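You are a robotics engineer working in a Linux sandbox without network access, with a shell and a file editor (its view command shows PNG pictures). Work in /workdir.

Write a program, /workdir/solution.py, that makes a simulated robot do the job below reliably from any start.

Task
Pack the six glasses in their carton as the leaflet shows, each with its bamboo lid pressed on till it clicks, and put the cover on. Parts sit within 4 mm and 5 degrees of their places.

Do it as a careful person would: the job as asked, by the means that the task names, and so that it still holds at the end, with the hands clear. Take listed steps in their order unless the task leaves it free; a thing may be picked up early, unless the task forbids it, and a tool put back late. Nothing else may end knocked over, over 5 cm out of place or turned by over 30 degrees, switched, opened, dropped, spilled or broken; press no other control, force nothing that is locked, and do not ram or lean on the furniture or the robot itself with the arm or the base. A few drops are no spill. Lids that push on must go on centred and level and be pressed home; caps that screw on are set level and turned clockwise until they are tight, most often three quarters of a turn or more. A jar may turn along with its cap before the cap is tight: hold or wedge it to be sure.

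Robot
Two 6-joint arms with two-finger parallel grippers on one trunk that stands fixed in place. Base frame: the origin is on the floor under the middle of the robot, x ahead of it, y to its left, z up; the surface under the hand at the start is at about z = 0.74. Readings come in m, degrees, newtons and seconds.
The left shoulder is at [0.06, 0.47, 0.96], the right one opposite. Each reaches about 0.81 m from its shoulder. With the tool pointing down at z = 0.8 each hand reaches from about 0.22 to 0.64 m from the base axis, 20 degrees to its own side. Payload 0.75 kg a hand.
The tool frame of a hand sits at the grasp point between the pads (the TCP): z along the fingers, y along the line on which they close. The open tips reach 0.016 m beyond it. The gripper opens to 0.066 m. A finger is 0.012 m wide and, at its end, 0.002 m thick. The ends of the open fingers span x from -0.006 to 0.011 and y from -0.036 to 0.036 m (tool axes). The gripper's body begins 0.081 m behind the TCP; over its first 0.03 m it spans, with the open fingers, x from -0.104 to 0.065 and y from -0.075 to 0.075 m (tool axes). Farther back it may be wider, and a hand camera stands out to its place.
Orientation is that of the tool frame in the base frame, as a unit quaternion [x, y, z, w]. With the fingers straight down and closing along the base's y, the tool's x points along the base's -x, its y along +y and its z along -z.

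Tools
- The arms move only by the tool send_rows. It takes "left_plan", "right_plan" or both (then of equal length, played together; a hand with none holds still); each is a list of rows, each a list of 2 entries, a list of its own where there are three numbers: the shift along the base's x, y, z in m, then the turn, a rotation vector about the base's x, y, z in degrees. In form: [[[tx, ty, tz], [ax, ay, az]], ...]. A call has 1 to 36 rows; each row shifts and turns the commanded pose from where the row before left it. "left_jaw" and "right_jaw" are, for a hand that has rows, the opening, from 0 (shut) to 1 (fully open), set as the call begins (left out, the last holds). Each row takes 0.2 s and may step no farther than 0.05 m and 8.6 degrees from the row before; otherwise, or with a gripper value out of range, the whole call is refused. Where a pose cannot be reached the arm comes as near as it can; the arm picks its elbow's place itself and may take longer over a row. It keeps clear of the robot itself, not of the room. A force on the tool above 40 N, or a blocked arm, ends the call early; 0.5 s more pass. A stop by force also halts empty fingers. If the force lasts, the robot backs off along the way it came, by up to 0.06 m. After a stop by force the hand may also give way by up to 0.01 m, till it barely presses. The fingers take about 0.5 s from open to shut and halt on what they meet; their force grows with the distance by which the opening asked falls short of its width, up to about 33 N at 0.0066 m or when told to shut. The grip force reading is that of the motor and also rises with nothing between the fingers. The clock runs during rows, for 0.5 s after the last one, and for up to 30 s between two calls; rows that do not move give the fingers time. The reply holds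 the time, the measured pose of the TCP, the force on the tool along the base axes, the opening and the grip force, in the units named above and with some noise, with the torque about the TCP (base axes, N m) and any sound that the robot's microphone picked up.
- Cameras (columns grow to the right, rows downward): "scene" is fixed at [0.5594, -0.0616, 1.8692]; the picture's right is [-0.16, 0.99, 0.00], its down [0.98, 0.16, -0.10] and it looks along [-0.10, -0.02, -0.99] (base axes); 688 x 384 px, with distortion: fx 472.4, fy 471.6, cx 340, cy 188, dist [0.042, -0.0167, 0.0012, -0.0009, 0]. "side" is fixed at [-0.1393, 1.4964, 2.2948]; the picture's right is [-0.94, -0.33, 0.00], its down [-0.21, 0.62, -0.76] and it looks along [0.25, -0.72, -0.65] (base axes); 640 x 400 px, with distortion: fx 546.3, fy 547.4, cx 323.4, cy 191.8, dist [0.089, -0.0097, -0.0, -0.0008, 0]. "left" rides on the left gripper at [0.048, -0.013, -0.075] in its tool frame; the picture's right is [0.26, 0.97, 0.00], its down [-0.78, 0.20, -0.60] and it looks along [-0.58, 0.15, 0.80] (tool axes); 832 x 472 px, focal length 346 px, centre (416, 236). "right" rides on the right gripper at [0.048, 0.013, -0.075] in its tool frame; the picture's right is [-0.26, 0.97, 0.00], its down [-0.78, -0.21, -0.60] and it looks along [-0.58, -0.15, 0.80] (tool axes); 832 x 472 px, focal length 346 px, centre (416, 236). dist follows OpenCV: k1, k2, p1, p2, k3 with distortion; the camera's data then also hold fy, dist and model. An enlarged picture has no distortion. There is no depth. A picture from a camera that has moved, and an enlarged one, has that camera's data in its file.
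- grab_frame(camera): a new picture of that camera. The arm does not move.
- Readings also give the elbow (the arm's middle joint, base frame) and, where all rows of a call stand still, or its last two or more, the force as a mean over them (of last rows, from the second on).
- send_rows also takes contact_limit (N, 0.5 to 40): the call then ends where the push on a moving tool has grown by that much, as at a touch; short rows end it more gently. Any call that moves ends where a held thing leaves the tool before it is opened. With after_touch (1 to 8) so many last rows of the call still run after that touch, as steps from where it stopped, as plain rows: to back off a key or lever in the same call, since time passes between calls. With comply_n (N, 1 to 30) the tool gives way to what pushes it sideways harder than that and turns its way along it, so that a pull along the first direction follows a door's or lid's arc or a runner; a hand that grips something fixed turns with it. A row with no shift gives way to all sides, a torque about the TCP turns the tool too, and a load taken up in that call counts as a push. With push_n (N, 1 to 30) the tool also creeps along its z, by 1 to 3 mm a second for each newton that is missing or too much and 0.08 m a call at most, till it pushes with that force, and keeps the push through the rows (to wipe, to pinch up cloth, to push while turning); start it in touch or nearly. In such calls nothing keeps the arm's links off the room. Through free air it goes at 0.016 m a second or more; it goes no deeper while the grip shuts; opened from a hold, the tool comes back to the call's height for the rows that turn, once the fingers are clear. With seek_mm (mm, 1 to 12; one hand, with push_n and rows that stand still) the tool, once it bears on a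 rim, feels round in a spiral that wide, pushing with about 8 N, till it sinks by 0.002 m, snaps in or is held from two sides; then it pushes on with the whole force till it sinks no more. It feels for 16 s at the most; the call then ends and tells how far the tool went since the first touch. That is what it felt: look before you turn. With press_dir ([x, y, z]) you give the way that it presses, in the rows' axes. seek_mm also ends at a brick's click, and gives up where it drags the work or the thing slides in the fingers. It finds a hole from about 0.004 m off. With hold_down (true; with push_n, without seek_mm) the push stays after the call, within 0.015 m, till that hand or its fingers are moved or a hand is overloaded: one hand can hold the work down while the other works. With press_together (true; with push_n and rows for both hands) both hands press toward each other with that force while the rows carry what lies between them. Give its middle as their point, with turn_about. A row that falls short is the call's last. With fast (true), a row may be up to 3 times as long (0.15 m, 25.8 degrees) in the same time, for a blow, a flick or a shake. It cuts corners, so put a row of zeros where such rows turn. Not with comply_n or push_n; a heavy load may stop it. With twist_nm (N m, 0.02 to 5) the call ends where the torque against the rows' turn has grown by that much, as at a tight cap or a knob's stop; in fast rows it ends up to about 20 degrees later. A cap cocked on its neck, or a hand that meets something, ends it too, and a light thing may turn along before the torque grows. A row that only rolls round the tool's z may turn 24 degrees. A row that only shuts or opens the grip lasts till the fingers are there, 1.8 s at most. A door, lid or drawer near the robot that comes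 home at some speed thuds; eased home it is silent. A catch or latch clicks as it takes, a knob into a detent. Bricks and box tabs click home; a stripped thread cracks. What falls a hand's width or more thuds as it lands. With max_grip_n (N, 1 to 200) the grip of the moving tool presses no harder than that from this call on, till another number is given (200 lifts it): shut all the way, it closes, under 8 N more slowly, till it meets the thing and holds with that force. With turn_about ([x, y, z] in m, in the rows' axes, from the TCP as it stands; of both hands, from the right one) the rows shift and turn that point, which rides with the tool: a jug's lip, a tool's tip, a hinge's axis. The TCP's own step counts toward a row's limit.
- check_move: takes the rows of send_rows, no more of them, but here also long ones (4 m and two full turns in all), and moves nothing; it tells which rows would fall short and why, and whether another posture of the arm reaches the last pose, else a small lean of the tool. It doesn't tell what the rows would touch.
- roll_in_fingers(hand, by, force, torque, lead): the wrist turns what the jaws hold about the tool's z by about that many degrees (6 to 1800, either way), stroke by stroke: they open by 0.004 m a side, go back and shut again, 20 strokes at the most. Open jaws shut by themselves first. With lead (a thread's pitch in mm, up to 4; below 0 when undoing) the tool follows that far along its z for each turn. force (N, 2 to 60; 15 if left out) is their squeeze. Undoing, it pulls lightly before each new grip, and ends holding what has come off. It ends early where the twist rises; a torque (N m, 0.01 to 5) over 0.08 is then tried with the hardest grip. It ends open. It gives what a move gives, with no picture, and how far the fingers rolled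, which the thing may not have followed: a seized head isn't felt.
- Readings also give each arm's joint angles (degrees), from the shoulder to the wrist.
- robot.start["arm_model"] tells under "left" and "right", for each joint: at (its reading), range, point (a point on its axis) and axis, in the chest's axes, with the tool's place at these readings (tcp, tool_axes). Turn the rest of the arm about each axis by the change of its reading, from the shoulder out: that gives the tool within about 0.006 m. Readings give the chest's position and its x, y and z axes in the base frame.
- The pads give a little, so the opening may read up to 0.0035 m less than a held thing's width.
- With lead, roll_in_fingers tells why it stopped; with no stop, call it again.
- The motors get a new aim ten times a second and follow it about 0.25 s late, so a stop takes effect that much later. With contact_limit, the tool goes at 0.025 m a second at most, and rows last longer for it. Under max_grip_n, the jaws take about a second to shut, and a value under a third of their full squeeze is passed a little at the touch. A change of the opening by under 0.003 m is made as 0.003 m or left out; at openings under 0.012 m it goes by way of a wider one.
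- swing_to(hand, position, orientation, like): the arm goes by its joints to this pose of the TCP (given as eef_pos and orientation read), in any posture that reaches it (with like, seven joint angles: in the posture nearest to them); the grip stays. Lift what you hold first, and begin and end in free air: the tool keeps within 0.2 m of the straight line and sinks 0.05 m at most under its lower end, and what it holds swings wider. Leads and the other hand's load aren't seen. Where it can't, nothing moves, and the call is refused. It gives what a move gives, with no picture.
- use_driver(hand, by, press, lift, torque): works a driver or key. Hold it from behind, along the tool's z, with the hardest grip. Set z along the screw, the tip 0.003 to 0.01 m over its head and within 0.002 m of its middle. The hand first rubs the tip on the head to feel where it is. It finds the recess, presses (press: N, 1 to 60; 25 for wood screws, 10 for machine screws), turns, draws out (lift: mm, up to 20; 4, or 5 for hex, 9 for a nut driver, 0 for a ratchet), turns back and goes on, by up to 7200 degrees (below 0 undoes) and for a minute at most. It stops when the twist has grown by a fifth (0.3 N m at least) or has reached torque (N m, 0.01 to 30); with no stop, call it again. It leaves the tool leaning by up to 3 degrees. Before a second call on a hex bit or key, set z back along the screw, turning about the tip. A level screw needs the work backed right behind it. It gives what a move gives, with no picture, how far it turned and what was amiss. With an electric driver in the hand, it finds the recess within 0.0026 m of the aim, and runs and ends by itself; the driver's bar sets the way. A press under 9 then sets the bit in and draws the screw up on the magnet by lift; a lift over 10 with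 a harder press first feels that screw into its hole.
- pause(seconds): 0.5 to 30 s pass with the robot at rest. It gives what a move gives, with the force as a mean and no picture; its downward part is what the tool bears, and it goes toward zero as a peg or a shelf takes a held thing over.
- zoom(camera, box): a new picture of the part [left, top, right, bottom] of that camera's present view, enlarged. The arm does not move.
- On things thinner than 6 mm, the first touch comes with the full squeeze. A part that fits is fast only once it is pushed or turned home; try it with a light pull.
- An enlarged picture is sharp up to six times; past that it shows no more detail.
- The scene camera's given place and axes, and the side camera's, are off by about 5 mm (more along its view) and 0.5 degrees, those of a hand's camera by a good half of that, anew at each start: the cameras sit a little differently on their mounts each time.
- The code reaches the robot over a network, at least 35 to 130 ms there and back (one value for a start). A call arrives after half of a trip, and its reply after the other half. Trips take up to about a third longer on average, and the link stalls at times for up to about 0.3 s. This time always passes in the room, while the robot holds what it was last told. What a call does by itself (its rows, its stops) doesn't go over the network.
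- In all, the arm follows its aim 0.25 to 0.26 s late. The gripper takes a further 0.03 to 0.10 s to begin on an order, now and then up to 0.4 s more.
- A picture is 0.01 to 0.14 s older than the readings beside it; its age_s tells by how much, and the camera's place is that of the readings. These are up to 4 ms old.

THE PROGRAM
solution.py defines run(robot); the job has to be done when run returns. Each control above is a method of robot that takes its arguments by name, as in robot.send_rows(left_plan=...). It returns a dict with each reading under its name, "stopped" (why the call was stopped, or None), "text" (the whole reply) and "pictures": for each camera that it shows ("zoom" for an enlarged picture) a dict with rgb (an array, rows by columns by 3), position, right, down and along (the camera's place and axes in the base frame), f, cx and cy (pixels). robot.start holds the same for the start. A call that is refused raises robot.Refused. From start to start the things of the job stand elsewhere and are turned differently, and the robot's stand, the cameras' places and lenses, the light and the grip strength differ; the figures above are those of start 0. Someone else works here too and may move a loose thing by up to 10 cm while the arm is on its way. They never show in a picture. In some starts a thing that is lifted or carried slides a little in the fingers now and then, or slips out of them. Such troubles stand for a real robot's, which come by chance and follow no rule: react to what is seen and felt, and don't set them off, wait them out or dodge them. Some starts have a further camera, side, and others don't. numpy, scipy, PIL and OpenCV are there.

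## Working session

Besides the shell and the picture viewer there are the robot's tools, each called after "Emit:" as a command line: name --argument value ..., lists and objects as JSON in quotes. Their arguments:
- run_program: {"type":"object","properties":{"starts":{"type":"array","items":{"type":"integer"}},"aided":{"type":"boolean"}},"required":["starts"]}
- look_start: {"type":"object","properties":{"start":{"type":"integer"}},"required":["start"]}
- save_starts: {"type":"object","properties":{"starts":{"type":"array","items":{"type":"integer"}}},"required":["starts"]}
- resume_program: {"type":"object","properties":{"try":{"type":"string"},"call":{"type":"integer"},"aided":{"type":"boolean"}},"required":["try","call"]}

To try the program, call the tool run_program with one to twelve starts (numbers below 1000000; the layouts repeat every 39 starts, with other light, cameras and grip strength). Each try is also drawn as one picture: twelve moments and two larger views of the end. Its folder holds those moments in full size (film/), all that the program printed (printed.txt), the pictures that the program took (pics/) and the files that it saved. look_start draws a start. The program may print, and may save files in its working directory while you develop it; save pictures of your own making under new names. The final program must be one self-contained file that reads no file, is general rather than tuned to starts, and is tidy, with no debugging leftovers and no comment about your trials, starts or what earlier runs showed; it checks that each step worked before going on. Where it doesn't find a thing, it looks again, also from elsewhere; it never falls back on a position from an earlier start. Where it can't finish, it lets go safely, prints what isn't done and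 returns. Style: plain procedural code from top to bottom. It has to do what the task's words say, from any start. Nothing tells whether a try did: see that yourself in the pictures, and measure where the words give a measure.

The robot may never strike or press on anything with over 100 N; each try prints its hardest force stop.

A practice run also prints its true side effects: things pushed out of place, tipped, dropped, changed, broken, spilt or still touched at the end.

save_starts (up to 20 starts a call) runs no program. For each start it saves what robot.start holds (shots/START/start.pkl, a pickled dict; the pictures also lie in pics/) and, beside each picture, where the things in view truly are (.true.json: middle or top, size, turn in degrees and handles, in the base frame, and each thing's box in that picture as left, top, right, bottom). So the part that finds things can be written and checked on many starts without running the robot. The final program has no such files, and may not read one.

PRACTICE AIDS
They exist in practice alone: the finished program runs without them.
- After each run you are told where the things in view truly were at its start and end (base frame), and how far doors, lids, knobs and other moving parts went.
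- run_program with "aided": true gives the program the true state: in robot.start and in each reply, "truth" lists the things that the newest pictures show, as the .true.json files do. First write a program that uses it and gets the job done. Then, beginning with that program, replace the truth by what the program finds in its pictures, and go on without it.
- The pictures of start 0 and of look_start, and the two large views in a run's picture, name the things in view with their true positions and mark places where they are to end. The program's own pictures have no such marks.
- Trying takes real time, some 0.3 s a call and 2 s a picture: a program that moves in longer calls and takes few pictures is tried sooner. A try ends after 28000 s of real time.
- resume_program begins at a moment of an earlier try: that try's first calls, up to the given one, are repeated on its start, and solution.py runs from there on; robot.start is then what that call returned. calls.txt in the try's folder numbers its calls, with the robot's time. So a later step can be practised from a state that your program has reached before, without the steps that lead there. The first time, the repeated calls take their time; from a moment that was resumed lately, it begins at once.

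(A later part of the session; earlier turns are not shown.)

Emit:
run_program --starts '[1014,1015,1016,1017,1018,1019,1020,1021,1022,1023,1024,1025]'

```text
start 1014: the program ran to its end; ended at 1204 s after 948 calls; force stops 0; side effects: none; picture: runs/045_start1014/film.png
truly, at the start (base frame, m): six-cell carton middle [0.476, -0.125, 0.779], turned -177.0 degrees; small can glass middle [0.461, 0.271, 0.801], turned 90.0 degrees; small can glass middle [0.462, 0.176, 0.801], turned 130.0 degrees; small can glass middle [0.462, 0.081, 0.801], turned 170.0 degrees; small can glass middle [0.547, 0.271, 0.801], turned -150.0 degrees; small can glass middle [0.721, 0.108, 0.796], turned -178.0 degrees; small can glass middle [0.548, 0.081, 0.801], turned -70.0 degrees; long divider middle [0.385, -0.435, 0.785], turned -90.0 degrees; short divider middle [0.347, -0.435, 0.785], turned -90.0 degrees; short divider middle [0.309, -0.435, 0.785], turned -90.0 degrees; straw box middle [0.51, -0.582, 0.795], turned 0.0 degrees; brush tube middle [0.35, -0.575, 0.801], turned 90.0 degrees; carton cover middle [0.51, -0.43, 0.796], turned -90.0 degrees; small bamboo lid middle [0.375, 0.27, 0.753], turned 90.0 degrees; small bamboo lid middle [0.376, 0.175, 0.753], turned 145.0 degrees; small bamboo lid middle [0.376, 0.08, 0.753], turned -160.0 degrees
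truly, at the end (base frame, m): six-cell carton middle [0.346, -0.082, 0.779], turned 173.0 degrees; small can glass middle [0.408, -0.107, 0.8], turned -21.0 degrees; small can glass middle [0.344, -0.098, 0.8], turned 168.0 degrees; small can glass middle [0.352, -0.037, 0.8], turned 163.0 degrees; small can glass middle [0.412, -0.043, 0.8], turned -127.0 degrees; small can glass middle [0.289, -0.029, 0.8], turned -79.0 degrees; small can glass middle [0.281, -0.09, 0.8], turned -75.0 degrees; long divider middle [0.347, -0.068, 0.784], turned -7.0 degrees; short divider middle [0.316, -0.064, 0.784], turned 83.0 degrees; short divider middle [0.379, -0.073, 0.784], turned 83.0 degrees; straw box middle [0.351, -0.146, 0.794], turned -7.0 degrees; brush tube middle [0.259, -0.135, 0.8], turned -82.0 degrees; carton cover middle [0.345, -0.081, 0.846], turned -7.0 degrees; small bamboo lid middle [0.412, -0.043, 0.855], turned -38.0 degrees; small bamboo lid middle [0.281, -0.09, 0.855], turned 20.0 degrees; small bamboo lid middle [0.289, -0.029, 0.855], turned 146.0 degrees
All is packed, the lids have clicked and the cover is on.

start 1015: the program ran to its end; ended at 1230 s after 964 calls; force stops 0; side effects: none; picture: runs/045_start1015/film.png
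truly, at the start (base frame, m): six-cell carton middle [0.415, -0.065, 0.779], turned 28.0 degrees; small can glass middle [0.483, 0.32, 0.801], turned 90.0 degrees; small can glass middle [0.483, 0.225, 0.801], turned 130.0 degrees; small can glass middle [0.479, 0.108, 0.801], turned -98.0 degrees; small can glass middle [0.569, 0.32, 0.801], turned -150.0 degrees; small can glass middle [0.569, 0.225, 0.801], turned -110.0 degrees; small can glass middle [0.569, 0.13, 0.801], turned -70.0 degrees; long divider middle [0.385, -0.335, 0.785], turned -90.0 degrees; short divider middle [0.347, -0.335, 0.785], turned -90.0 degrees; short divider middle [0.309, -0.335, 0.785], turned -90.0 degrees; straw box middle [0.51, -0.482, 0.795], turned 0.0 degrees; brush tube middle [0.35, -0.475, 0.801], turned 90.0 degrees; carton cover middle [0.51, -0.33, 0.796], turned -90.0 degrees; small bamboo lid middle [0.397, 0.32, 0.753], turned 90.0 degrees; small bamboo lid middle [0.397, 0.225, 0.753], turned 145.0 degrees; small bamboo lid middle [0.402, 0.11, 0.753], turned 11.0 degrees
truly, at the end (base frame, m): six-cell carton middle [0.36, -0.035, 0.779], turned 180.0 degrees; small can glass middle [0.36, -0.053, 0.8], turned 123.0 degrees; small can glass middle [0.36, 0.01, 0.8], turned 31.0 degrees; small can glass middle [0.424, -0.053, 0.8], turned -143.0 degrees; small can glass middle [0.424, 0.011, 0.8], turned 178.0 degrees; small can glass middle [0.298, -0.052, 0.8], turned -170.0 degrees; small can glass middle [0.297, 0.01, 0.8], turned -85.0 degrees; long divider middle [0.36, -0.022, 0.784], turned 0.0 degrees; short divider middle [0.329, -0.022, 0.784], turned 90.0 degrees; short divider middle [0.391, -0.023, 0.784], turned 90.0 degrees; straw box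 middle [0.373, -0.098, 0.794], turned 180.0 degrees; brush tube middle [0.28, -0.097, 0.8], turned -90.0 degrees; carton cover middle [0.36, -0.035, 0.846], turned 0.0 degrees; small bamboo lid middle [0.424, 0.011, 0.855], turned -45.0 degrees; small bamboo lid middle [0.298, -0.052, 0.855], turned 40.0 degrees; small bamboo lid middle [0.297, 0.01, 0.855], turned -3.0 degrees
All is packed, the lids have clicked and the cover is on.

start 1016: the program ran to its end; ended at 1400 s after 1105 calls; force stops 0; side effects: none; picture: runs/045_start1016/film.png
truly, at the start (base frame, m): six-cell carton middle [0.509, -0.069, 0.779], turned 18.0 degrees; small can glass middle [0.475, 0.379, 0.801], turned 88.0 degrees; small can glass middle [0.399, 0.277, 0.801], turned -118.0 degrees; small can glass middle [0.489, 0.178, 0.801], turned 163.0 degrees; small can glass middle [0.561, 0.375, 0.801], turned -152.0 degrees; small can glass middle [0.557, 0.28, 0.801], turned -112.0 degrees; small can glass middle [0.702, 0.247, 0.796], turned 16.0 degrees; long divider middle [0.385, -0.335, 0.785], turned -90.0 degrees; short divider middle [0.347, -0.335, 0.785], turned -90.0 degrees; short divider middle [0.309, -0.335, 0.785], turned -90.0 degrees; straw box middle [0.51, -0.482, 0.795], turned 0.0 degrees; brush tube middle [0.35, -0.475, 0.801], turned 90.0 degrees; carton cover middle [0.51, -0.33, 0.796], turned -90.0 degrees; small bamboo lid middle [0.389, 0.382, 0.753], turned 88.0 degrees; small bamboo lid middle [0.334, 0.03, 0.748], turned 98.0 degrees; small bamboo lid middle [0.382, 0.193, 0.753], turned -162.0 degrees
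truly, at the end (base frame, m): six-cell carton middle [0.354, 0.007, 0.779], turned 179.0 degrees; small can glass middle [0.353, -0.011, 0.8], turned 132.0 degrees; small can glass middle [0.417, -0.012, 0.8], turned -88.0 degrees; small can glass middle [0.354, 0.052, 0.8], turned 132.0 degrees; small can glass middle [0.29, -0.008, 0.8], turned -137.0 degrees; small can glass middle [0.418, 0.051, 0.8], turned 172.0 degrees; small can glass middle [0.293, 0.054, 0.8], turned -14.0 degrees; long divider middle [0.354, 0.021, 0.784], turned -1.0 degrees; short divider middle [0.322, 0.021, 0.784], turned 89.0 degrees; short divider middle [0.386, 0.02, 0.784], turned 89.0 degrees; straw box middle [0.366, -0.056, 0.794], turned 179.0 degrees; brush tube middle [0.271, -0.054, 0.8], turned -90.0 degrees; carton cover middle [0.353, 0.009, 0.846], turned 179.0 degrees; small bamboo lid middle [0.293, 0.054, 0.855], turned 11.0 degrees; small bamboo lid middle [0.418, 0.051, 0.855], turned 53.0 degrees; small bamboo lid middle [0.29, -0.008, 0.855], turned -37.0 degrees
All is packed, the lids have clicked and the cover is on.

start 1017: the program ran to its end; ended at 1267 s after 924 calls; force stops 0; side effects: none; picture: runs/045_start1017/film.png
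truly, at the start (base frame, m): six-cell carton middle [0.469, 0.042, 0.779], turned 33.0 degrees; small can glass middle [0.472, 0.435, 0.801], turned 90.0 degrees; small can glass middle [0.485, 0.334, 0.801], turned 48.0 degrees; small can glass middle [0.474, 0.245, 0.801], turned 170.0 degrees; small can glass middle [0.558, 0.436, 0.801], turned -150.0 degrees; small can glass middle [0.678, 0.277, 0.796], turned 23.0 degrees; small can glass middle [0.56, 0.246, 0.801], turned -70.0 degrees; long divider middle [0.385, -0.235, 0.785], turned -90.0 degrees; short divider middle [0.347, -0.235, 0.785], turned -90.0 degrees; short divider middle [0.309, -0.235, 0.785], turned -90.0 degrees; straw box middle [0.51, -0.382, 0.795], turned 0.0 degrees; brush tube middle [0.35, -0.375, 0.801], turned 90.0 degrees; carton cover middle [0.51, -0.23, 0.796], turned -90.0 degrees; small bamboo lid middle [0.386, 0.435, 0.753], turned 90.0 degrees; small bamboo lid middle [0.387, 0.34, 0.753], turned 145.0 degrees; small bamboo lid middle [0.388, 0.245, 0.753], turned -160.0 degrees
truly, at the end (base frame, m): six-cell carton middle [0.354, 0.008, 0.779], turned -179.0 degrees; small can glass middle [0.418, -0.009, 0.8], turned 122.0 degrees; small can glass middle [0.353, 0.054, 0.8], turned -101.0 degrees; small can glass middle [0.356, -0.008, 0.8], turned -143.0 degrees; small can glass middle [0.416, 0.054, 0.8], turned 77.0 degrees; small can glass middle [0.293, 0.052, 0.8], turned -5.0 degrees; small can glass middle [0.291, -0.011, 0.8], turned -37.0 degrees; long divider middle [0.354, 0.021, 0.784], turned 1.0 degrees; short divider middle [0.323, 0.021, 0.784], turned 91.0 degrees; short divider middle [0.385, 0.021, 0.784], turned 91.0 degrees; straw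 box middle [0.369, -0.055, 0.794], turned -179.0 degrees; brush tube middle [0.274, -0.056, 0.8], turned -103.0 degrees; carton cover middle [0.353, 0.009, 0.846], turned -179.0 degrees; small bamboo lid middle [0.416, 0.054, 0.855], turned -118.0 degrees; small bamboo lid middle [0.291, -0.011, 0.855], turned -78.0 degrees; small bamboo lid middle [0.293, 0.052, 0.855], turned 7.0 degrees
All is packed, the lids have clicked and the cover is on.

start 1018: the program ran to its end; ended at 1227 s after 933 calls; force stops 0; side effects: none; picture: runs/045_start1018/film.png
truly, at the start (base frame, m): six-cell carton middle [0.44, -0.032, 0.779], turned 104.0 degrees; small can glass middle [0.477, 0.364, 0.801], turned 88.0 degrees; small can glass middle [0.473, 0.269, 0.801], turned 128.0 degrees; small can glass middle [0.469, 0.174, 0.801], turned 168.0 degrees; small can glass middle [0.563, 0.361, 0.801], turned -152.0 degrees; small can glass middle [0.675, 0.261, 0.796], turned 69.0 degrees; small can glass middle [0.555, 0.171, 0.801], turned -72.0 degrees; long divider middle [0.385, -0.335, 0.785], turned -90.0 degrees; short divider middle [0.347, -0.335, 0.785], turned -90.0 degrees; short divider middle [0.309, -0.335, 0.785], turned -90.0 degrees; straw box middle [0.51, -0.482, 0.795], turned 0.0 degrees; brush tube middle [0.35, -0.475, 0.801], turned 90.0 degrees; carton cover middle [0.51, -0.33, 0.796], turned -90.0 degrees; small bamboo lid middle [0.391, 0.368, 0.753], turned 88.0 degrees; small bamboo lid middle [0.387, 0.273, 0.753], turned 143.0 degrees; small bamboo lid middle [0.383, 0.178, 0.753], turned -162.0 degrees
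truly, at the end (base frame, m): six-cell carton middle [0.358, 0.013, 0.779], turned 178.0 degrees; small can glass middle [0.36, 0.058, 0.8], turned -79.0 degrees; small can glass middle [0.36, -0.004, 0.8], turned 171.0 degrees; small can glass middle [0.418, -0.005, 0.8], turned 135.0 degrees; small can glass middle [0.298, -0.003, 0.8], turned 116.0 degrees; small can glass middle [0.298, 0.06, 0.8], turned 37.0 degrees; small can glass middle [0.422, 0.056, 0.8], turned -179.0 degrees; long divider middle [0.359, 0.026, 0.784], turned -2.0 degrees; short divider middle [0.328, 0.027, 0.784], turned 89.0 degrees; short divider middle [0.39, 0.026, 0.784], turned 89.0 degrees; straw box middle [0.37, -0.051, 0.794], turned 178.0 degrees; brush tube middle [0.275, -0.048, 0.8], turned -100.0 degrees; carton cover middle [0.358, 0.013, 0.846], turned 178.0 degrees; small bamboo lid middle [0.298, 0.06, 0.855], turned -123.0 degrees; small bamboo lid middle [0.298, -0.003, 0.855], turned -69.0 degrees; small bamboo lid middle [0.422, 0.056, 0.855], turned -179.0 degrees
All is packed, the lids have clicked and the cover is on.

start 1019: the program ran to its end; ended at 1400 s after 1065 calls; force stops 0; side effects: none; picture: runs/045_start1019/film.png
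truly, at the start (base frame, m): six-cell carton middle [0.476, -0.135, 0.779], turned -9.0 degrees; small can glass middle [0.533, 0.27, 0.801], turned 90.0 degrees; small can glass middle [0.533, 0.175, 0.801], turned 130.0 degrees; small can glass middle [0.533, 0.08, 0.801], turned 170.0 degrees; small can glass middle [0.619, 0.27, 0.801], turned -150.0 degrees; small can glass middle [0.734, 0.166, 0.796], turned -162.0 degrees; small can glass middle [0.632, 0.129, 0.801], turned 31.0 degrees; long divider middle [0.435, -0.385, 0.785], turned -90.0 degrees; short divider middle [0.397, -0.385, 0.785], turned -90.0 degrees; short divider middle [0.359, -0.385, 0.785], turned -90.0 degrees; straw box middle [0.56, -0.532, 0.795], turned 0.0 degrees; brush tube middle [0.4, -0.525, 0.801], turned 90.0 degrees; carton cover middle [0.56, -0.38, 0.796], turned -90.0 degrees; small bamboo lid middle [0.447, 0.27, 0.753], turned 90.0 degrees; small bamboo lid middle [0.447, 0.175, 0.753], turned 145.0 degrees; small bamboo lid middle [0.458, 0.046, 0.753], turned 89.0 degrees
truly, at the end (base frame, m): six-cell carton middle [0.411, -0.089, 0.779], turned -180.0 degrees; small can glass middle [0.41, -0.043, 0.8], turned 124.0 degrees; small can glass middle [0.41, -0.106, 0.8], turned 159.0 degrees; small can glass middle [0.473, -0.105, 0.8], turned 109.0 degrees; small can glass middle [0.472, -0.044, 0.8], turned 166.0 degrees; small can glass middle [0.348, -0.043, 0.8], turned -119.0 degrees; small can glass middle [0.347, -0.108, 0.8], turned 16.0 degrees; long divider middle [0.41, -0.075, 0.784], turned 0.0 degrees; short divider middle [0.379, -0.075, 0.784], turned 90.0 degrees; short divider middle [0.442, -0.075, 0.784], turned 91.0 degrees; straw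 box middle [0.426, -0.151, 0.794], turned 1.0 degrees; brush tube middle [0.332, -0.152, 0.8], turned -75.0 degrees; carton cover middle [0.411, -0.088, 0.846], turned -180.0 degrees; small bamboo lid middle [0.348, -0.043, 0.855], turned 149.0 degrees; small bamboo lid middle [0.347, -0.108, 0.855], turned -155.0 degrees; small bamboo lid middle [0.472, -0.044, 0.855], turned -45.0 degrees
All is packed, the lids have clicked and the cover is on.

start 1020: the program ran to its end; ended at 1378 s after 974 calls; force stops 0; side effects: none; picture: runs/045_start1020/film.png
truly, at the start (base frame, m): six-cell carton middle [0.583, -0.118, 0.779], turned 2.0 degrees; small can glass middle [0.586, 0.293, 0.801], turned 85.0 degrees; small can glass middle [0.577, 0.199, 0.801], turned 125.0 degrees; small can glass middle [0.568, 0.104, 0.801], turned 165.0 degrees; small can glass middle [0.672, 0.285, 0.801], turned -155.0 degrees; small can glass middle [0.663, 0.191, 0.801], turned -115.0 degrees; small can glass middle [0.654, 0.096, 0.801], turned -75.0 degrees; long divider middle [0.487, -0.412, 0.785], turned -89.0 degrees; short divider middle [0.449, -0.413, 0.785], turned -89.0 degrees; short divider middle [0.411, -0.414, 0.785], turned -89.0 degrees; straw box middle [0.615, -0.557, 0.795], turned 1.0 degrees; brush tube middle [0.455, -0.553, 0.801], turned 91.0 degrees; carton cover middle [0.612, -0.405, 0.796], turned -89.0 degrees; small bamboo lid middle [0.501, 0.301, 0.753], turned 85.0 degrees; small bamboo lid middle [0.492, 0.207, 0.753], turned 140.0 degrees; small bamboo lid middle [0.483, 0.112, 0.753], turned -165.0 degrees
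truly, at the end (base frame, m): six-cell carton middle [0.453, -0.044, 0.779], turned 178.0 degrees; small can glass middle [0.454, -0.001, 0.8], turned 67.0 degrees; small can glass middle [0.453, -0.06, 0.8], turned 123.0 degrees; small can glass middle [0.516, -0.064, 0.8], turned 118.0 degrees; small can glass middle [0.389, -0.059, 0.8], turned 172.0 degrees; small can glass middle [0.514, -0.003, 0.8], turned -132.0 degrees; small can glass middle [0.391, 0.005, 0.8], turned -35.0 degrees; long divider middle [0.452, -0.031, 0.784], turned 178.0 degrees; short divider middle [0.422, -0.029, 0.784], turned 89.0 degrees; short divider middle [0.484, -0.031, 0.784], turned 88.0 degrees; straw box middle [0.465, -0.107, 0.794], turned -2.0 degrees; brush tube middle [0.37, -0.104, 0.8], turned 44.0 degrees; carton cover middle [0.451, -0.044, 0.846], turned 178.0 degrees; small bamboo lid middle [0.391, 0.005, 0.855], turned -7.0 degrees; small bamboo lid middle [0.389, -0.059, 0.855], turned -178.0 degrees; small bamboo lid middle [0.514, -0.003, 0.855], turned -108.0 degrees
All is packed, the lids have clicked and the cover is on.

start 1021: the program ran to its end; ended at 1183 s after 920 calls; force stops 0; side effects: none; picture: runs/045_start1021/film.png
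truly, at the start (base frame, m): six-cell carton middle [0.41, -0.017, 0.779], turned -103.0 degrees; small can glass middle [0.463, 0.389, 0.801], turned 91.0 degrees; small can glass middle [0.464, 0.294, 0.801], turned 131.0 degrees; small can glass middle [0.466, 0.199, 0.801], turned 171.0 degrees; small can glass middle [0.549, 0.39, 0.801], turned -149.0 degrees; small can glass middle [0.671, 0.326, 0.796], turned -150.0 degrees; small can glass middle [0.552, 0.2, 0.801], turned -69.0 degrees; long divider middle [0.387, -0.287, 0.785], turned -90.0 degrees; short divider middle [0.349, -0.287, 0.785], turned -90.0 degrees; short divider middle [0.311, -0.287, 0.785], turned -90.0 degrees; straw box middle [0.512, -0.435, 0.795], turned 0.0 degrees; brush tube middle [0.352, -0.427, 0.801], turned 90.0 degrees; carton cover middle [0.512, -0.283, 0.796], turned -90.0 degrees; small bamboo lid middle [0.377, 0.388, 0.753], turned 91.0 degrees; small bamboo lid middle [0.378, 0.293, 0.753], turned 146.0 degrees; small bamboo lid middle [0.38, 0.198, 0.753], turned -159.0 degrees
truly, at the end (base frame, m): six-cell carton middle [0.354, 0.013, 0.779], turned -180.0 degrees; small can glass middle [0.416, -0.003, 0.8], turned 121.0 degrees; small can glass middle [0.354, -0.003, 0.8], turned 176.0 degrees; small can glass middle [0.354, 0.058, 0.8], turned 51.0 degrees; small can glass middle [0.416, 0.06, 0.8], turned 136.0 degrees; small can glass middle [0.292, 0.058, 0.8], turned -179.0 degrees; small can glass middle [0.29, -0.007, 0.8], turned -129.0 degrees; long divider middle [0.353, 0.027, 0.784], turned 0.0 degrees; short divider middle [0.323, 0.026, 0.784], turned 91.0 degrees; short divider middle [0.384, 0.026, 0.784], turned 90.0 degrees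; straw box middle [0.37, -0.049, 0.794], turned -179.0 degrees; brush tube middle [0.275, -0.05, 0.8], turned -105.0 degrees; carton cover middle [0.353, 0.012, 0.846], turned -180.0 degrees; small bamboo lid middle [0.416, 0.06, 0.855], turned -149.0 degrees; small bamboo lid middle [0.29, -0.007, 0.855], turned -80.0 degrees; small bamboo lid middle [0.292, 0.058, 0.855], turned -175.0 degrees
All is packed, the lids have clicked and the cover is on.

start 1022: the program ran to its end; ended at 1199 s after 900 calls; force stops 0; side effects: none; picture: runs/045_start1022/film.png
truly, at the start (base frame, m): six-cell carton middle [0.486, -0.076, 0.779], turned -174.0 degrees; small can glass middle [0.52, 0.389, 0.801], turned 89.0 degrees; small can glass middle [0.519, 0.294, 0.801], turned 129.0 degrees; small can glass middle [0.519, 0.199, 0.801], turned 169.0 degrees; small can glass middle [0.606, 0.388, 0.801], turned -151.0 degrees; small can glass middle [0.605, 0.293, 0.801], turned -111.0 degrees; small can glass middle [0.605, 0.198, 0.801], turned -71.0 degrees; long divider middle [0.437, -0.333, 0.785], turned -91.0 degrees; short divider middle [0.399, -0.333, 0.785], turned -91.0 degrees; short divider middle [0.361, -0.332, 0.785], turned -91.0 degrees; straw box middle [0.56, -0.482, 0.795], turned -1.0 degrees; brush tube middle [0.4, -0.473, 0.801], turned 89.0 degrees; carton cover middle [0.562, -0.33, 0.796], turned -91.0 degrees; small bamboo lid middle [0.434, 0.39, 0.753], turned 89.0 degrees; small bamboo lid middle [0.433, 0.295, 0.753], turned 144.0 degrees; small bamboo lid middle [0.433, 0.2, 0.753], turned -161.0 degrees
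truly, at the end (base frame, m): six-cell carton middle [0.405, 0.003, 0.779], turned 179.0 degrees; small can glass middle [0.466, -0.014, 0.8], turned 104.0 degrees; small can glass middle [0.407, 0.048, 0.8], turned -22.0 degrees; small can glass middle [0.405, -0.013, 0.8], turned 109.0 degrees; small can glass middle [0.343, -0.014, 0.8], turned -136.0 degrees; small can glass middle [0.468, 0.048, 0.8], turned -141.0 degrees; small can glass middle [0.345, 0.048, 0.8], turned -86.0 degrees; long divider middle [0.406, 0.017, 0.784], turned -1.0 degrees; short divider middle [0.374, 0.017, 0.784], turned 89.0 degrees; short divider middle [0.437, 0.016, 0.784], turned 89.0 degrees; straw box middle [0.419, -0.061, 0.794], turned 179.0 degrees; brush tube middle [0.323, -0.059, 0.8], turned -91.0 degrees; carton cover middle [0.405, 0.004, 0.846], turned 179.0 degrees; small bamboo lid middle [0.343, -0.014, 0.855], turned -152.0 degrees; small bamboo lid middle [0.468, 0.048, 0.855], turned 9.0 degrees; small bamboo lid middle [0.345, 0.048, 0.855], turned 169.0 degrees
All is packed, the lids have clicked and the cover is on.

start 1023: the program ran to its end; ended at 1470 s after 1036 calls; force stops 0; side effects: none; picture: runs/045_start1023/film.png
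truly, at the start (base frame, m): six-cell carton middle [0.418, -0.073, 0.779], turned -79.0 degrees; small can glass middle [0.479, 0.322, 0.801], turned 89.0 degrees; small can glass middle [0.478, 0.227, 0.801], turned 129.0 degrees; small can glass middle [0.593, 0.028, 0.796], turned -100.0 degrees; small can glass middle [0.565, 0.321, 0.801], turned -151.0 degrees; small can glass middle [0.709, 0.216, 0.796], turned -134.0 degrees; small can glass middle [0.565, 0.197, 0.801], turned -19.0 degrees; long divider middle [0.385, -0.335, 0.785], turned -90.0 degrees; short divider middle [0.347, -0.335, 0.785], turned -90.0 degrees; short divider middle [0.309, -0.335, 0.785], turned -90.0 degrees; straw box middle [0.51, -0.482, 0.795], turned 0.0 degrees; brush tube middle [0.35, -0.475, 0.801], turned 90.0 degrees; carton cover middle [0.51, -0.33, 0.796], turned -90.0 degrees; small bamboo lid middle [0.393, 0.323, 0.753], turned 89.0 degrees; small bamboo lid middle [0.392, 0.228, 0.753], turned 144.0 degrees; small bamboo lid middle [0.469, 0.107, 0.753], turned 8.0 degrees
truly, at the end (base frame, m): six-cell carton middle [0.35, -0.034, 0.779], turned -179.0 degrees; small can glass middle [0.347, -0.052, 0.8], turned -29.0 degrees; small can glass middle [0.413, -0.051, 0.8], turned 160.0 degrees; small can glass middle [0.288, 0.008, 0.8], turned -100.0 degrees; small can glass middle [0.35, 0.011, 0.8], turned 135.0 degrees; small can glass middle [0.287, -0.053, 0.8], turned -32.0 degrees; small can glass middle [0.412, 0.013, 0.8], turned -123.0 degrees; long divider middle [0.349, -0.021, 0.784], turned 1.0 degrees; short divider middle [0.317, -0.021, 0.784], turned 90.0 degrees; short divider middle [0.381, -0.021, 0.784], turned 91.0 degrees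; straw box middle [0.364, -0.096, 0.794], turned -179.0 degrees; brush tube middle [0.27, -0.098, 0.8], turned -89.0 degrees; carton cover middle [0.349, -0.033, 0.846], turned -180.0 degrees; small bamboo lid middle [0.287, -0.053, 0.855], turned -20.0 degrees; small bamboo lid middle [0.412, 0.013, 0.855], turned -125.0 degrees; small bamboo lid middle [0.288, 0.008, 0.855], turned -35.0 degrees
All is packed, the lids have clicked and the cover is on.

start 1024: the program ran to its end; ended at 1305 s after 865 calls; force stops 0; side effects: none; picture: runs/045_start1024/film.png
truly, at the start (base frame, m): six-cell carton middle [0.568, -0.122, 0.779], turned 176.0 degrees; small can glass middle [0.518, 0.301, 0.801], turned 91.0 degrees; small can glass middle [0.52, 0.206, 0.801], turned 131.0 degrees; small can glass middle [0.521, 0.111, 0.801], turned 171.0 degrees; small can glass middle [0.604, 0.302, 0.801], turned -149.0 degrees; small can glass middle [0.621, 0.204, 0.801], turned -57.0 degrees; small can glass middle [0.607, 0.112, 0.801], turned -69.0 degrees; long divider middle [0.44, -0.392, 0.785], turned -91.0 degrees; short divider middle [0.402, -0.392, 0.785], turned -91.0 degrees; short divider middle [0.364, -0.391, 0.785], turned -91.0 degrees; straw box middle [0.563, -0.541, 0.795], turned -1.0 degrees; brush tube middle [0.403, -0.532, 0.801], turned 89.0 degrees; carton cover middle [0.565, -0.389, 0.796], turned -91.0 degrees; small bamboo lid middle [0.432, 0.299, 0.753], turned 91.0 degrees; small bamboo lid middle [0.434, 0.204, 0.753], turned 146.0 degrees; small bamboo lid middle [0.435, 0.109, 0.753], turned -159.0 degrees
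truly, at the end (base frame, m): six-cell carton middle [0.41, -0.058, 0.779], turned -180.0 degrees; small can glass middle [0.475, -0.074, 0.8], turned 120.0 degrees; small can glass middle [0.411, -0.074, 0.8], turned 69.0 degrees; small can glass middle [0.412, -0.011, 0.8], turned 171.0 degrees; small can glass middle [0.473, -0.014, 0.8], turned -164.0 degrees; small can glass middle [0.347, -0.013, 0.8], turned -72.0 degrees; small can glass middle [0.348, -0.076, 0.8], turned -96.0 degrees; long divider middle [0.41, -0.044, 0.784], turned 0.0 degrees; short divider middle [0.378, -0.044, 0.784], turned 90.0 degrees; short divider middle [0.442, -0.044, 0.784], turned 91.0 degrees; straw box middle [0.424, -0.121, 0.794], turned -180.0 degrees; brush tube middle [0.33, -0.122, 0.8], turned -76.0 degrees; carton cover middle [0.565, -0.389, 0.796], turned -91.0 degrees; small bamboo lid middle [0.432, 0.299, 0.753], turned 91.0 degrees; small bamboo lid middle [0.434, 0.204, 0.753], turned 146.0 degrees; small bamboo lid middle [0.435, 0.109, 0.753], turned -159.0 degrees
Stopped: cannot find: lid 2. Not in place: lid, lid, lid, lid, lid, cover

start 1025: the program ran to its end; ended at 1313 s after 1011 calls; force stops 0; side effects: none; picture: runs/045_start1025/film.png
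truly, at the start (base frame, m): six-cell carton middle [0.473, -0.012, 0.779], turned 89.0 degrees; small can glass middle [0.519, 0.385, 0.801], turned 93.0 degrees; small can glass middle [0.524, 0.29, 0.801], turned 133.0 degrees; small can glass middle [0.53, 0.195, 0.801], turned 173.0 degrees; small can glass middle [0.604, 0.39, 0.801], turned -147.0 degrees; small can glass middle [0.61, 0.295, 0.801], turned -107.0 degrees; small can glass middle [0.782, 0.284, 0.796], turned -138.0 degrees; long divider middle [0.435, -0.285, 0.785], turned -90.0 degrees; short divider middle [0.397, -0.285, 0.785], turned -90.0 degrees; short divider middle [0.359, -0.285, 0.785], turned -90.0 degrees; straw box middle [0.56, -0.432, 0.795], turned 0.0 degrees; brush tube middle [0.4, -0.425, 0.801], turned 90.0 degrees; carton cover middle [0.56, -0.28, 0.796], turned -90.0 degrees; small bamboo lid middle [0.433, 0.38, 0.753], turned 93.0 degrees; small bamboo lid middle [0.438, 0.285, 0.753], turned 148.0 degrees; small bamboo lid middle [0.444, 0.19, 0.753], turned -157.0 degrees
truly, at the end (base frame, m): six-cell carton middle [0.412, 0.0, 0.779], turned 167.0 degrees; small can glass middle [0.469, -0.029, 0.8], turned 97.0 degrees; small can glass middle [0.407, -0.019, 0.8], turned 153.0 degrees; small can glass middle [0.421, 0.045, 0.8], turned -169.0 degrees; small can glass middle [0.484, 0.03, 0.8], turned 171.0 degrees; small can glass middle [0.347, -0.005, 0.8], turned -149.0 degrees; small can glass middle [0.36, 0.057, 0.8], turned -89.0 degrees; long divider middle [0.415, 0.013, 0.784], turned -13.0 degrees; short divider middle [0.385, 0.02, 0.784], turned 78.0 degrees; short divider middle [0.445, 0.006, 0.784], turned 77.0 degrees; straw box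 middle [0.413, -0.065, 0.794], turned 168.0 degrees; brush tube middle [0.32, -0.044, 0.8], turned -116.0 degrees; carton cover middle [0.412, 0.0, 0.846], turned 167.0 degrees; small bamboo lid middle [0.484, 0.03, 0.855], turned 140.0 degrees; small bamboo lid middle [0.347, -0.005, 0.855], turned 106.0 degrees; small bamboo lid middle [0.36, 0.057, 0.855], turned -168.0 degrees
All is packed, the lids have clicked and the cover is on.
```

```bash
cd /workdir; ls runs/045_start1024 runs/045_start1024/film; grep -v -E "s (send_rows|zoom|grab_frame)$" runs/045_start1024/calls.txt | tail; ls runs/045_start1024/pics | grep png | sort -n | tail -130 | tr '\n' ' ' | cut -c1-2500
```

```text
runs/045_start1024:
calls.txt
film
film.png
pics
printed.txt
solution.py

runs/045_start1024/film:
00_0s.png
01_57s.png
02_105s.png
03_158s.png
04_225s.png
05_315s.png
06_438s.png
07_607s.png
08_836s.png
09_979s.png
10_1147s.png
11_1305s.png
1 0.8 s swing_to
3 7.9 s swing_to
631_zoom.png 632_zoom.png 634_zoom.png 635_zoom.png 638_zoom.png 639_zoom.png 641_zoom.png 642_zoom.png 649_zoom.png 650_zoom.png 655_left.png 656_zoom.png 661_zoom.png 662_zoom.png 663_zoom.png 664_zoom.png 665_zoom.png 666_zoom.png 670_zoom.png 674_left.png 678_left.png 680_left.png 681_zoom.png 688_left.png 689_zoom.png 691_left.png 692_zoom.png 694_left.png 695_zoom.png 700_left.png 701_zoom.png 708_zoom.png 709_zoom.png 710_zoom.png 711_zoom.png 715_zoom.png 721_left.png 727_left.png 729_left.png 730_zoom.png 738_left.png 739_zoom.png 744_zoom.png 745_zoom.png 747_zoom.png 751_zoom.png 752_zoom.png 753_zoom.png 754_zoom.png 755_zoom.png 756_zoom.png 757_zoom.png 758_zoom.png 759_zoom.png 761_left.png 764_right.png 767_left.png 770_right.png 774_left.png 777_right.png 780_left.png 783_right.png 785_zoom.png 786_zoom.png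 787_zoom.png 788_zoom.png 789_zoom.png 790_zoom.png 791_zoom.png 792_zoom.png 793_zoom.png 795_left.png 798_right.png 802_left.png 805_right.png 808_left.png 811_right.png 814_left.png 817_right.png 819_zoom.png 820_zoom.png 821_zoom.png 822_zoom.png 823_zoom.png 824_zoom.png 825_zoom.png 826_zoom.png 827_zoom.png 830_left.png 833_right.png 836_left.png 839_right.png 842_left.png 845_right.png 849_left.png 852_right.png 854_zoom.png 855_zoom.png 856_zoom.png 857_zoom.png 858_zoom.png 859_zoom.png 860_zoom.png 861_zoom.png 862_zoom.png 864_left.png 867_right.png 870_left.png 873_right.png 876_left.png 880_right.png 883_left.png 886_right.png 888_zoom.png 889_zoom.png 890_zoom.png 891_zoom.png 892_zoom.png 893_zoom.png 894_zoom.png 895_zoom.png 896_zoom.png 898_left.png 901_right.png 904_left.png 907_right.png 911_left.png 914_right.png 917_left.png 920_right.png 
```

View /workdir/runs/045_start1024/film.png

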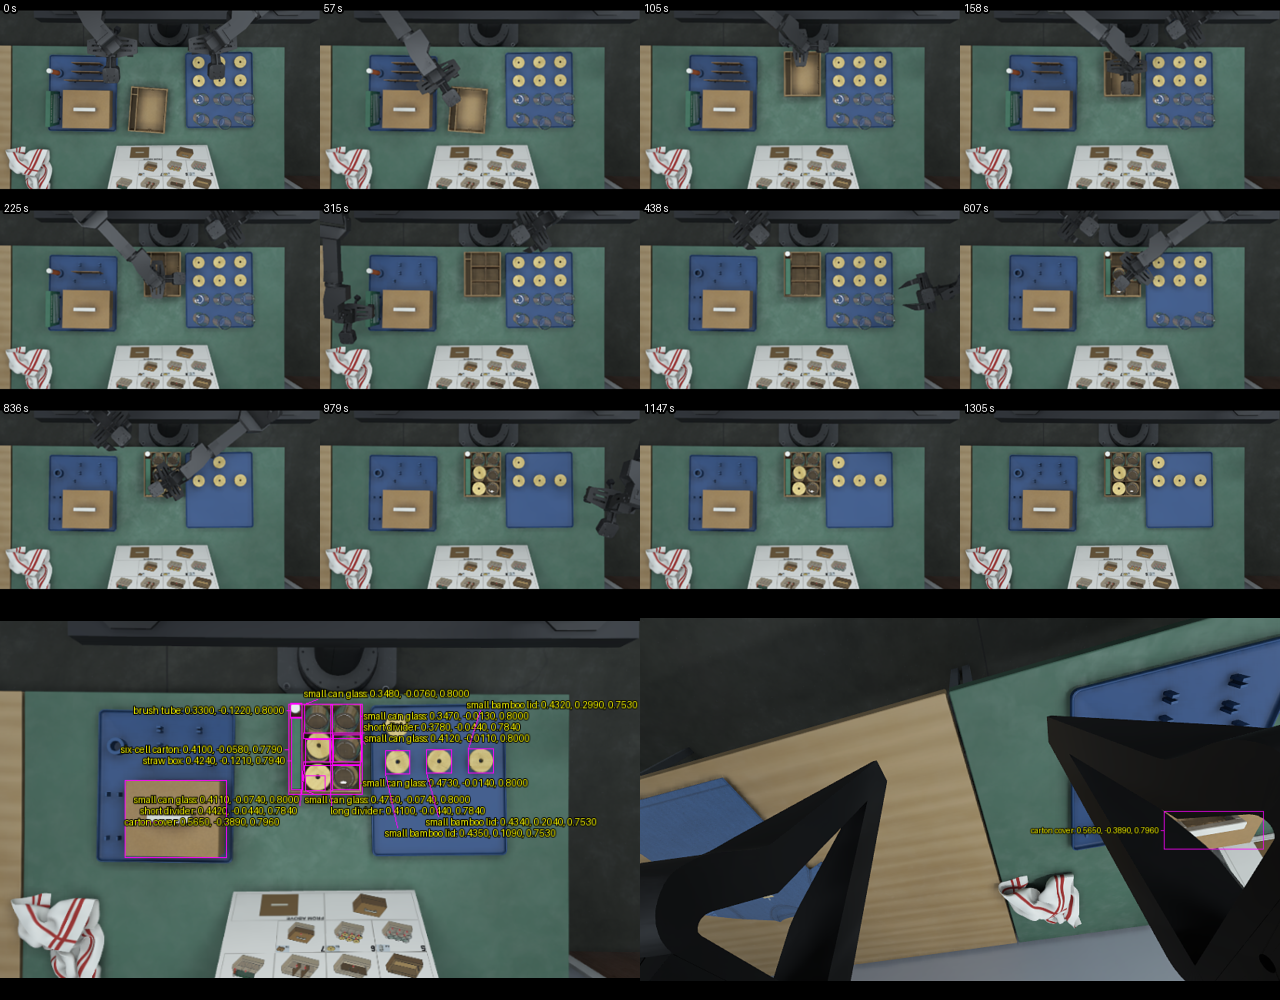

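```bash
cd /workdir; ls runs | tail -20; tail -5 runs/045_start1024/printed.txt; sed -n 700,760p runs/045_start1024/calls.txt | cut -c1-220
```

```text
037_start141
038_start4
039_start16
040_start21
041_start133
042_start134
043_start136
044_start143
045_start1014
045_start1015
045_start1016
045_start1017
045_start1018
045_start1019
045_start1020
045_start1021
045_start1022
045_start1023
045_start1024
045_start1025
Stopped: cannot find: lid 2. Not in place: lid, lid, lid, lid, lid, cover
700 931.9 s send_rows
701 932.0 s zoom
702 932.2 s zoom
703 932.3 s zoom
704 932.5 s zoom
705 932.7 s zoom
706 932.9 s zoom
707 933.1 s zoom
708 933.2 s zoom
709 933.5 s zoom
710 937.9 s send_rows
711 938.0 s grab_frame
712 942.1 s send_rows
713 946.1 s send_rows
714 946.2 s grab_frame
715 950.3 s send_rows
716 956.2 s send_rows
717 956.2 s grab_frame
718 962.1 s send_rows
719 968.0 s send_rows
720 968.1 s grab_frame
721 974.0 s send_rows
722 979.3 s send_rows
723 979.4 s grab_frame
724 984.5 s send_rows
725 989.5 s send_rows
726 989.6 s grab_frame
727 994.7 s send_rows
728 997.7 s send_rows
729 997.8 s grab_frame
730 1000.9 s send_rows
731 1003.9 s send_rows
732 1004.0 s grab_frame
733 1007.1 s send_rows
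734 1007.2 s zoom
735 1007.3 s zoom
736 1007.5 s zoom
737 1007.7 s zoom
738 1007.8 s zoom
739 1008.0 s zoom
740 1008.2 s zoom
741 1008.4 s zoom
742 1008.6 s zoom
743 1013.0 s send_rows
744 1013.0 s grab_frame
745 1017.1 s send_rows
746 1021.2 s send_rows
747 1021.3 s grab_frame
748 1025.4 s send_rows
749 1031.2 s send_rows
750 1031.3 s grab_frame
751 1037.2 s send_rows
752 1043.0 s send_rows
753 1043.1 s grab_frame
754 1049.0 s send_rows
755 1054.1 s send_rows
756 1054.2 s grab_frame
757 1059.3 s send_rows
758 1064.4 s send_rows
759 1064.5 s grab_frame
760 1069.6 s send_rows
```

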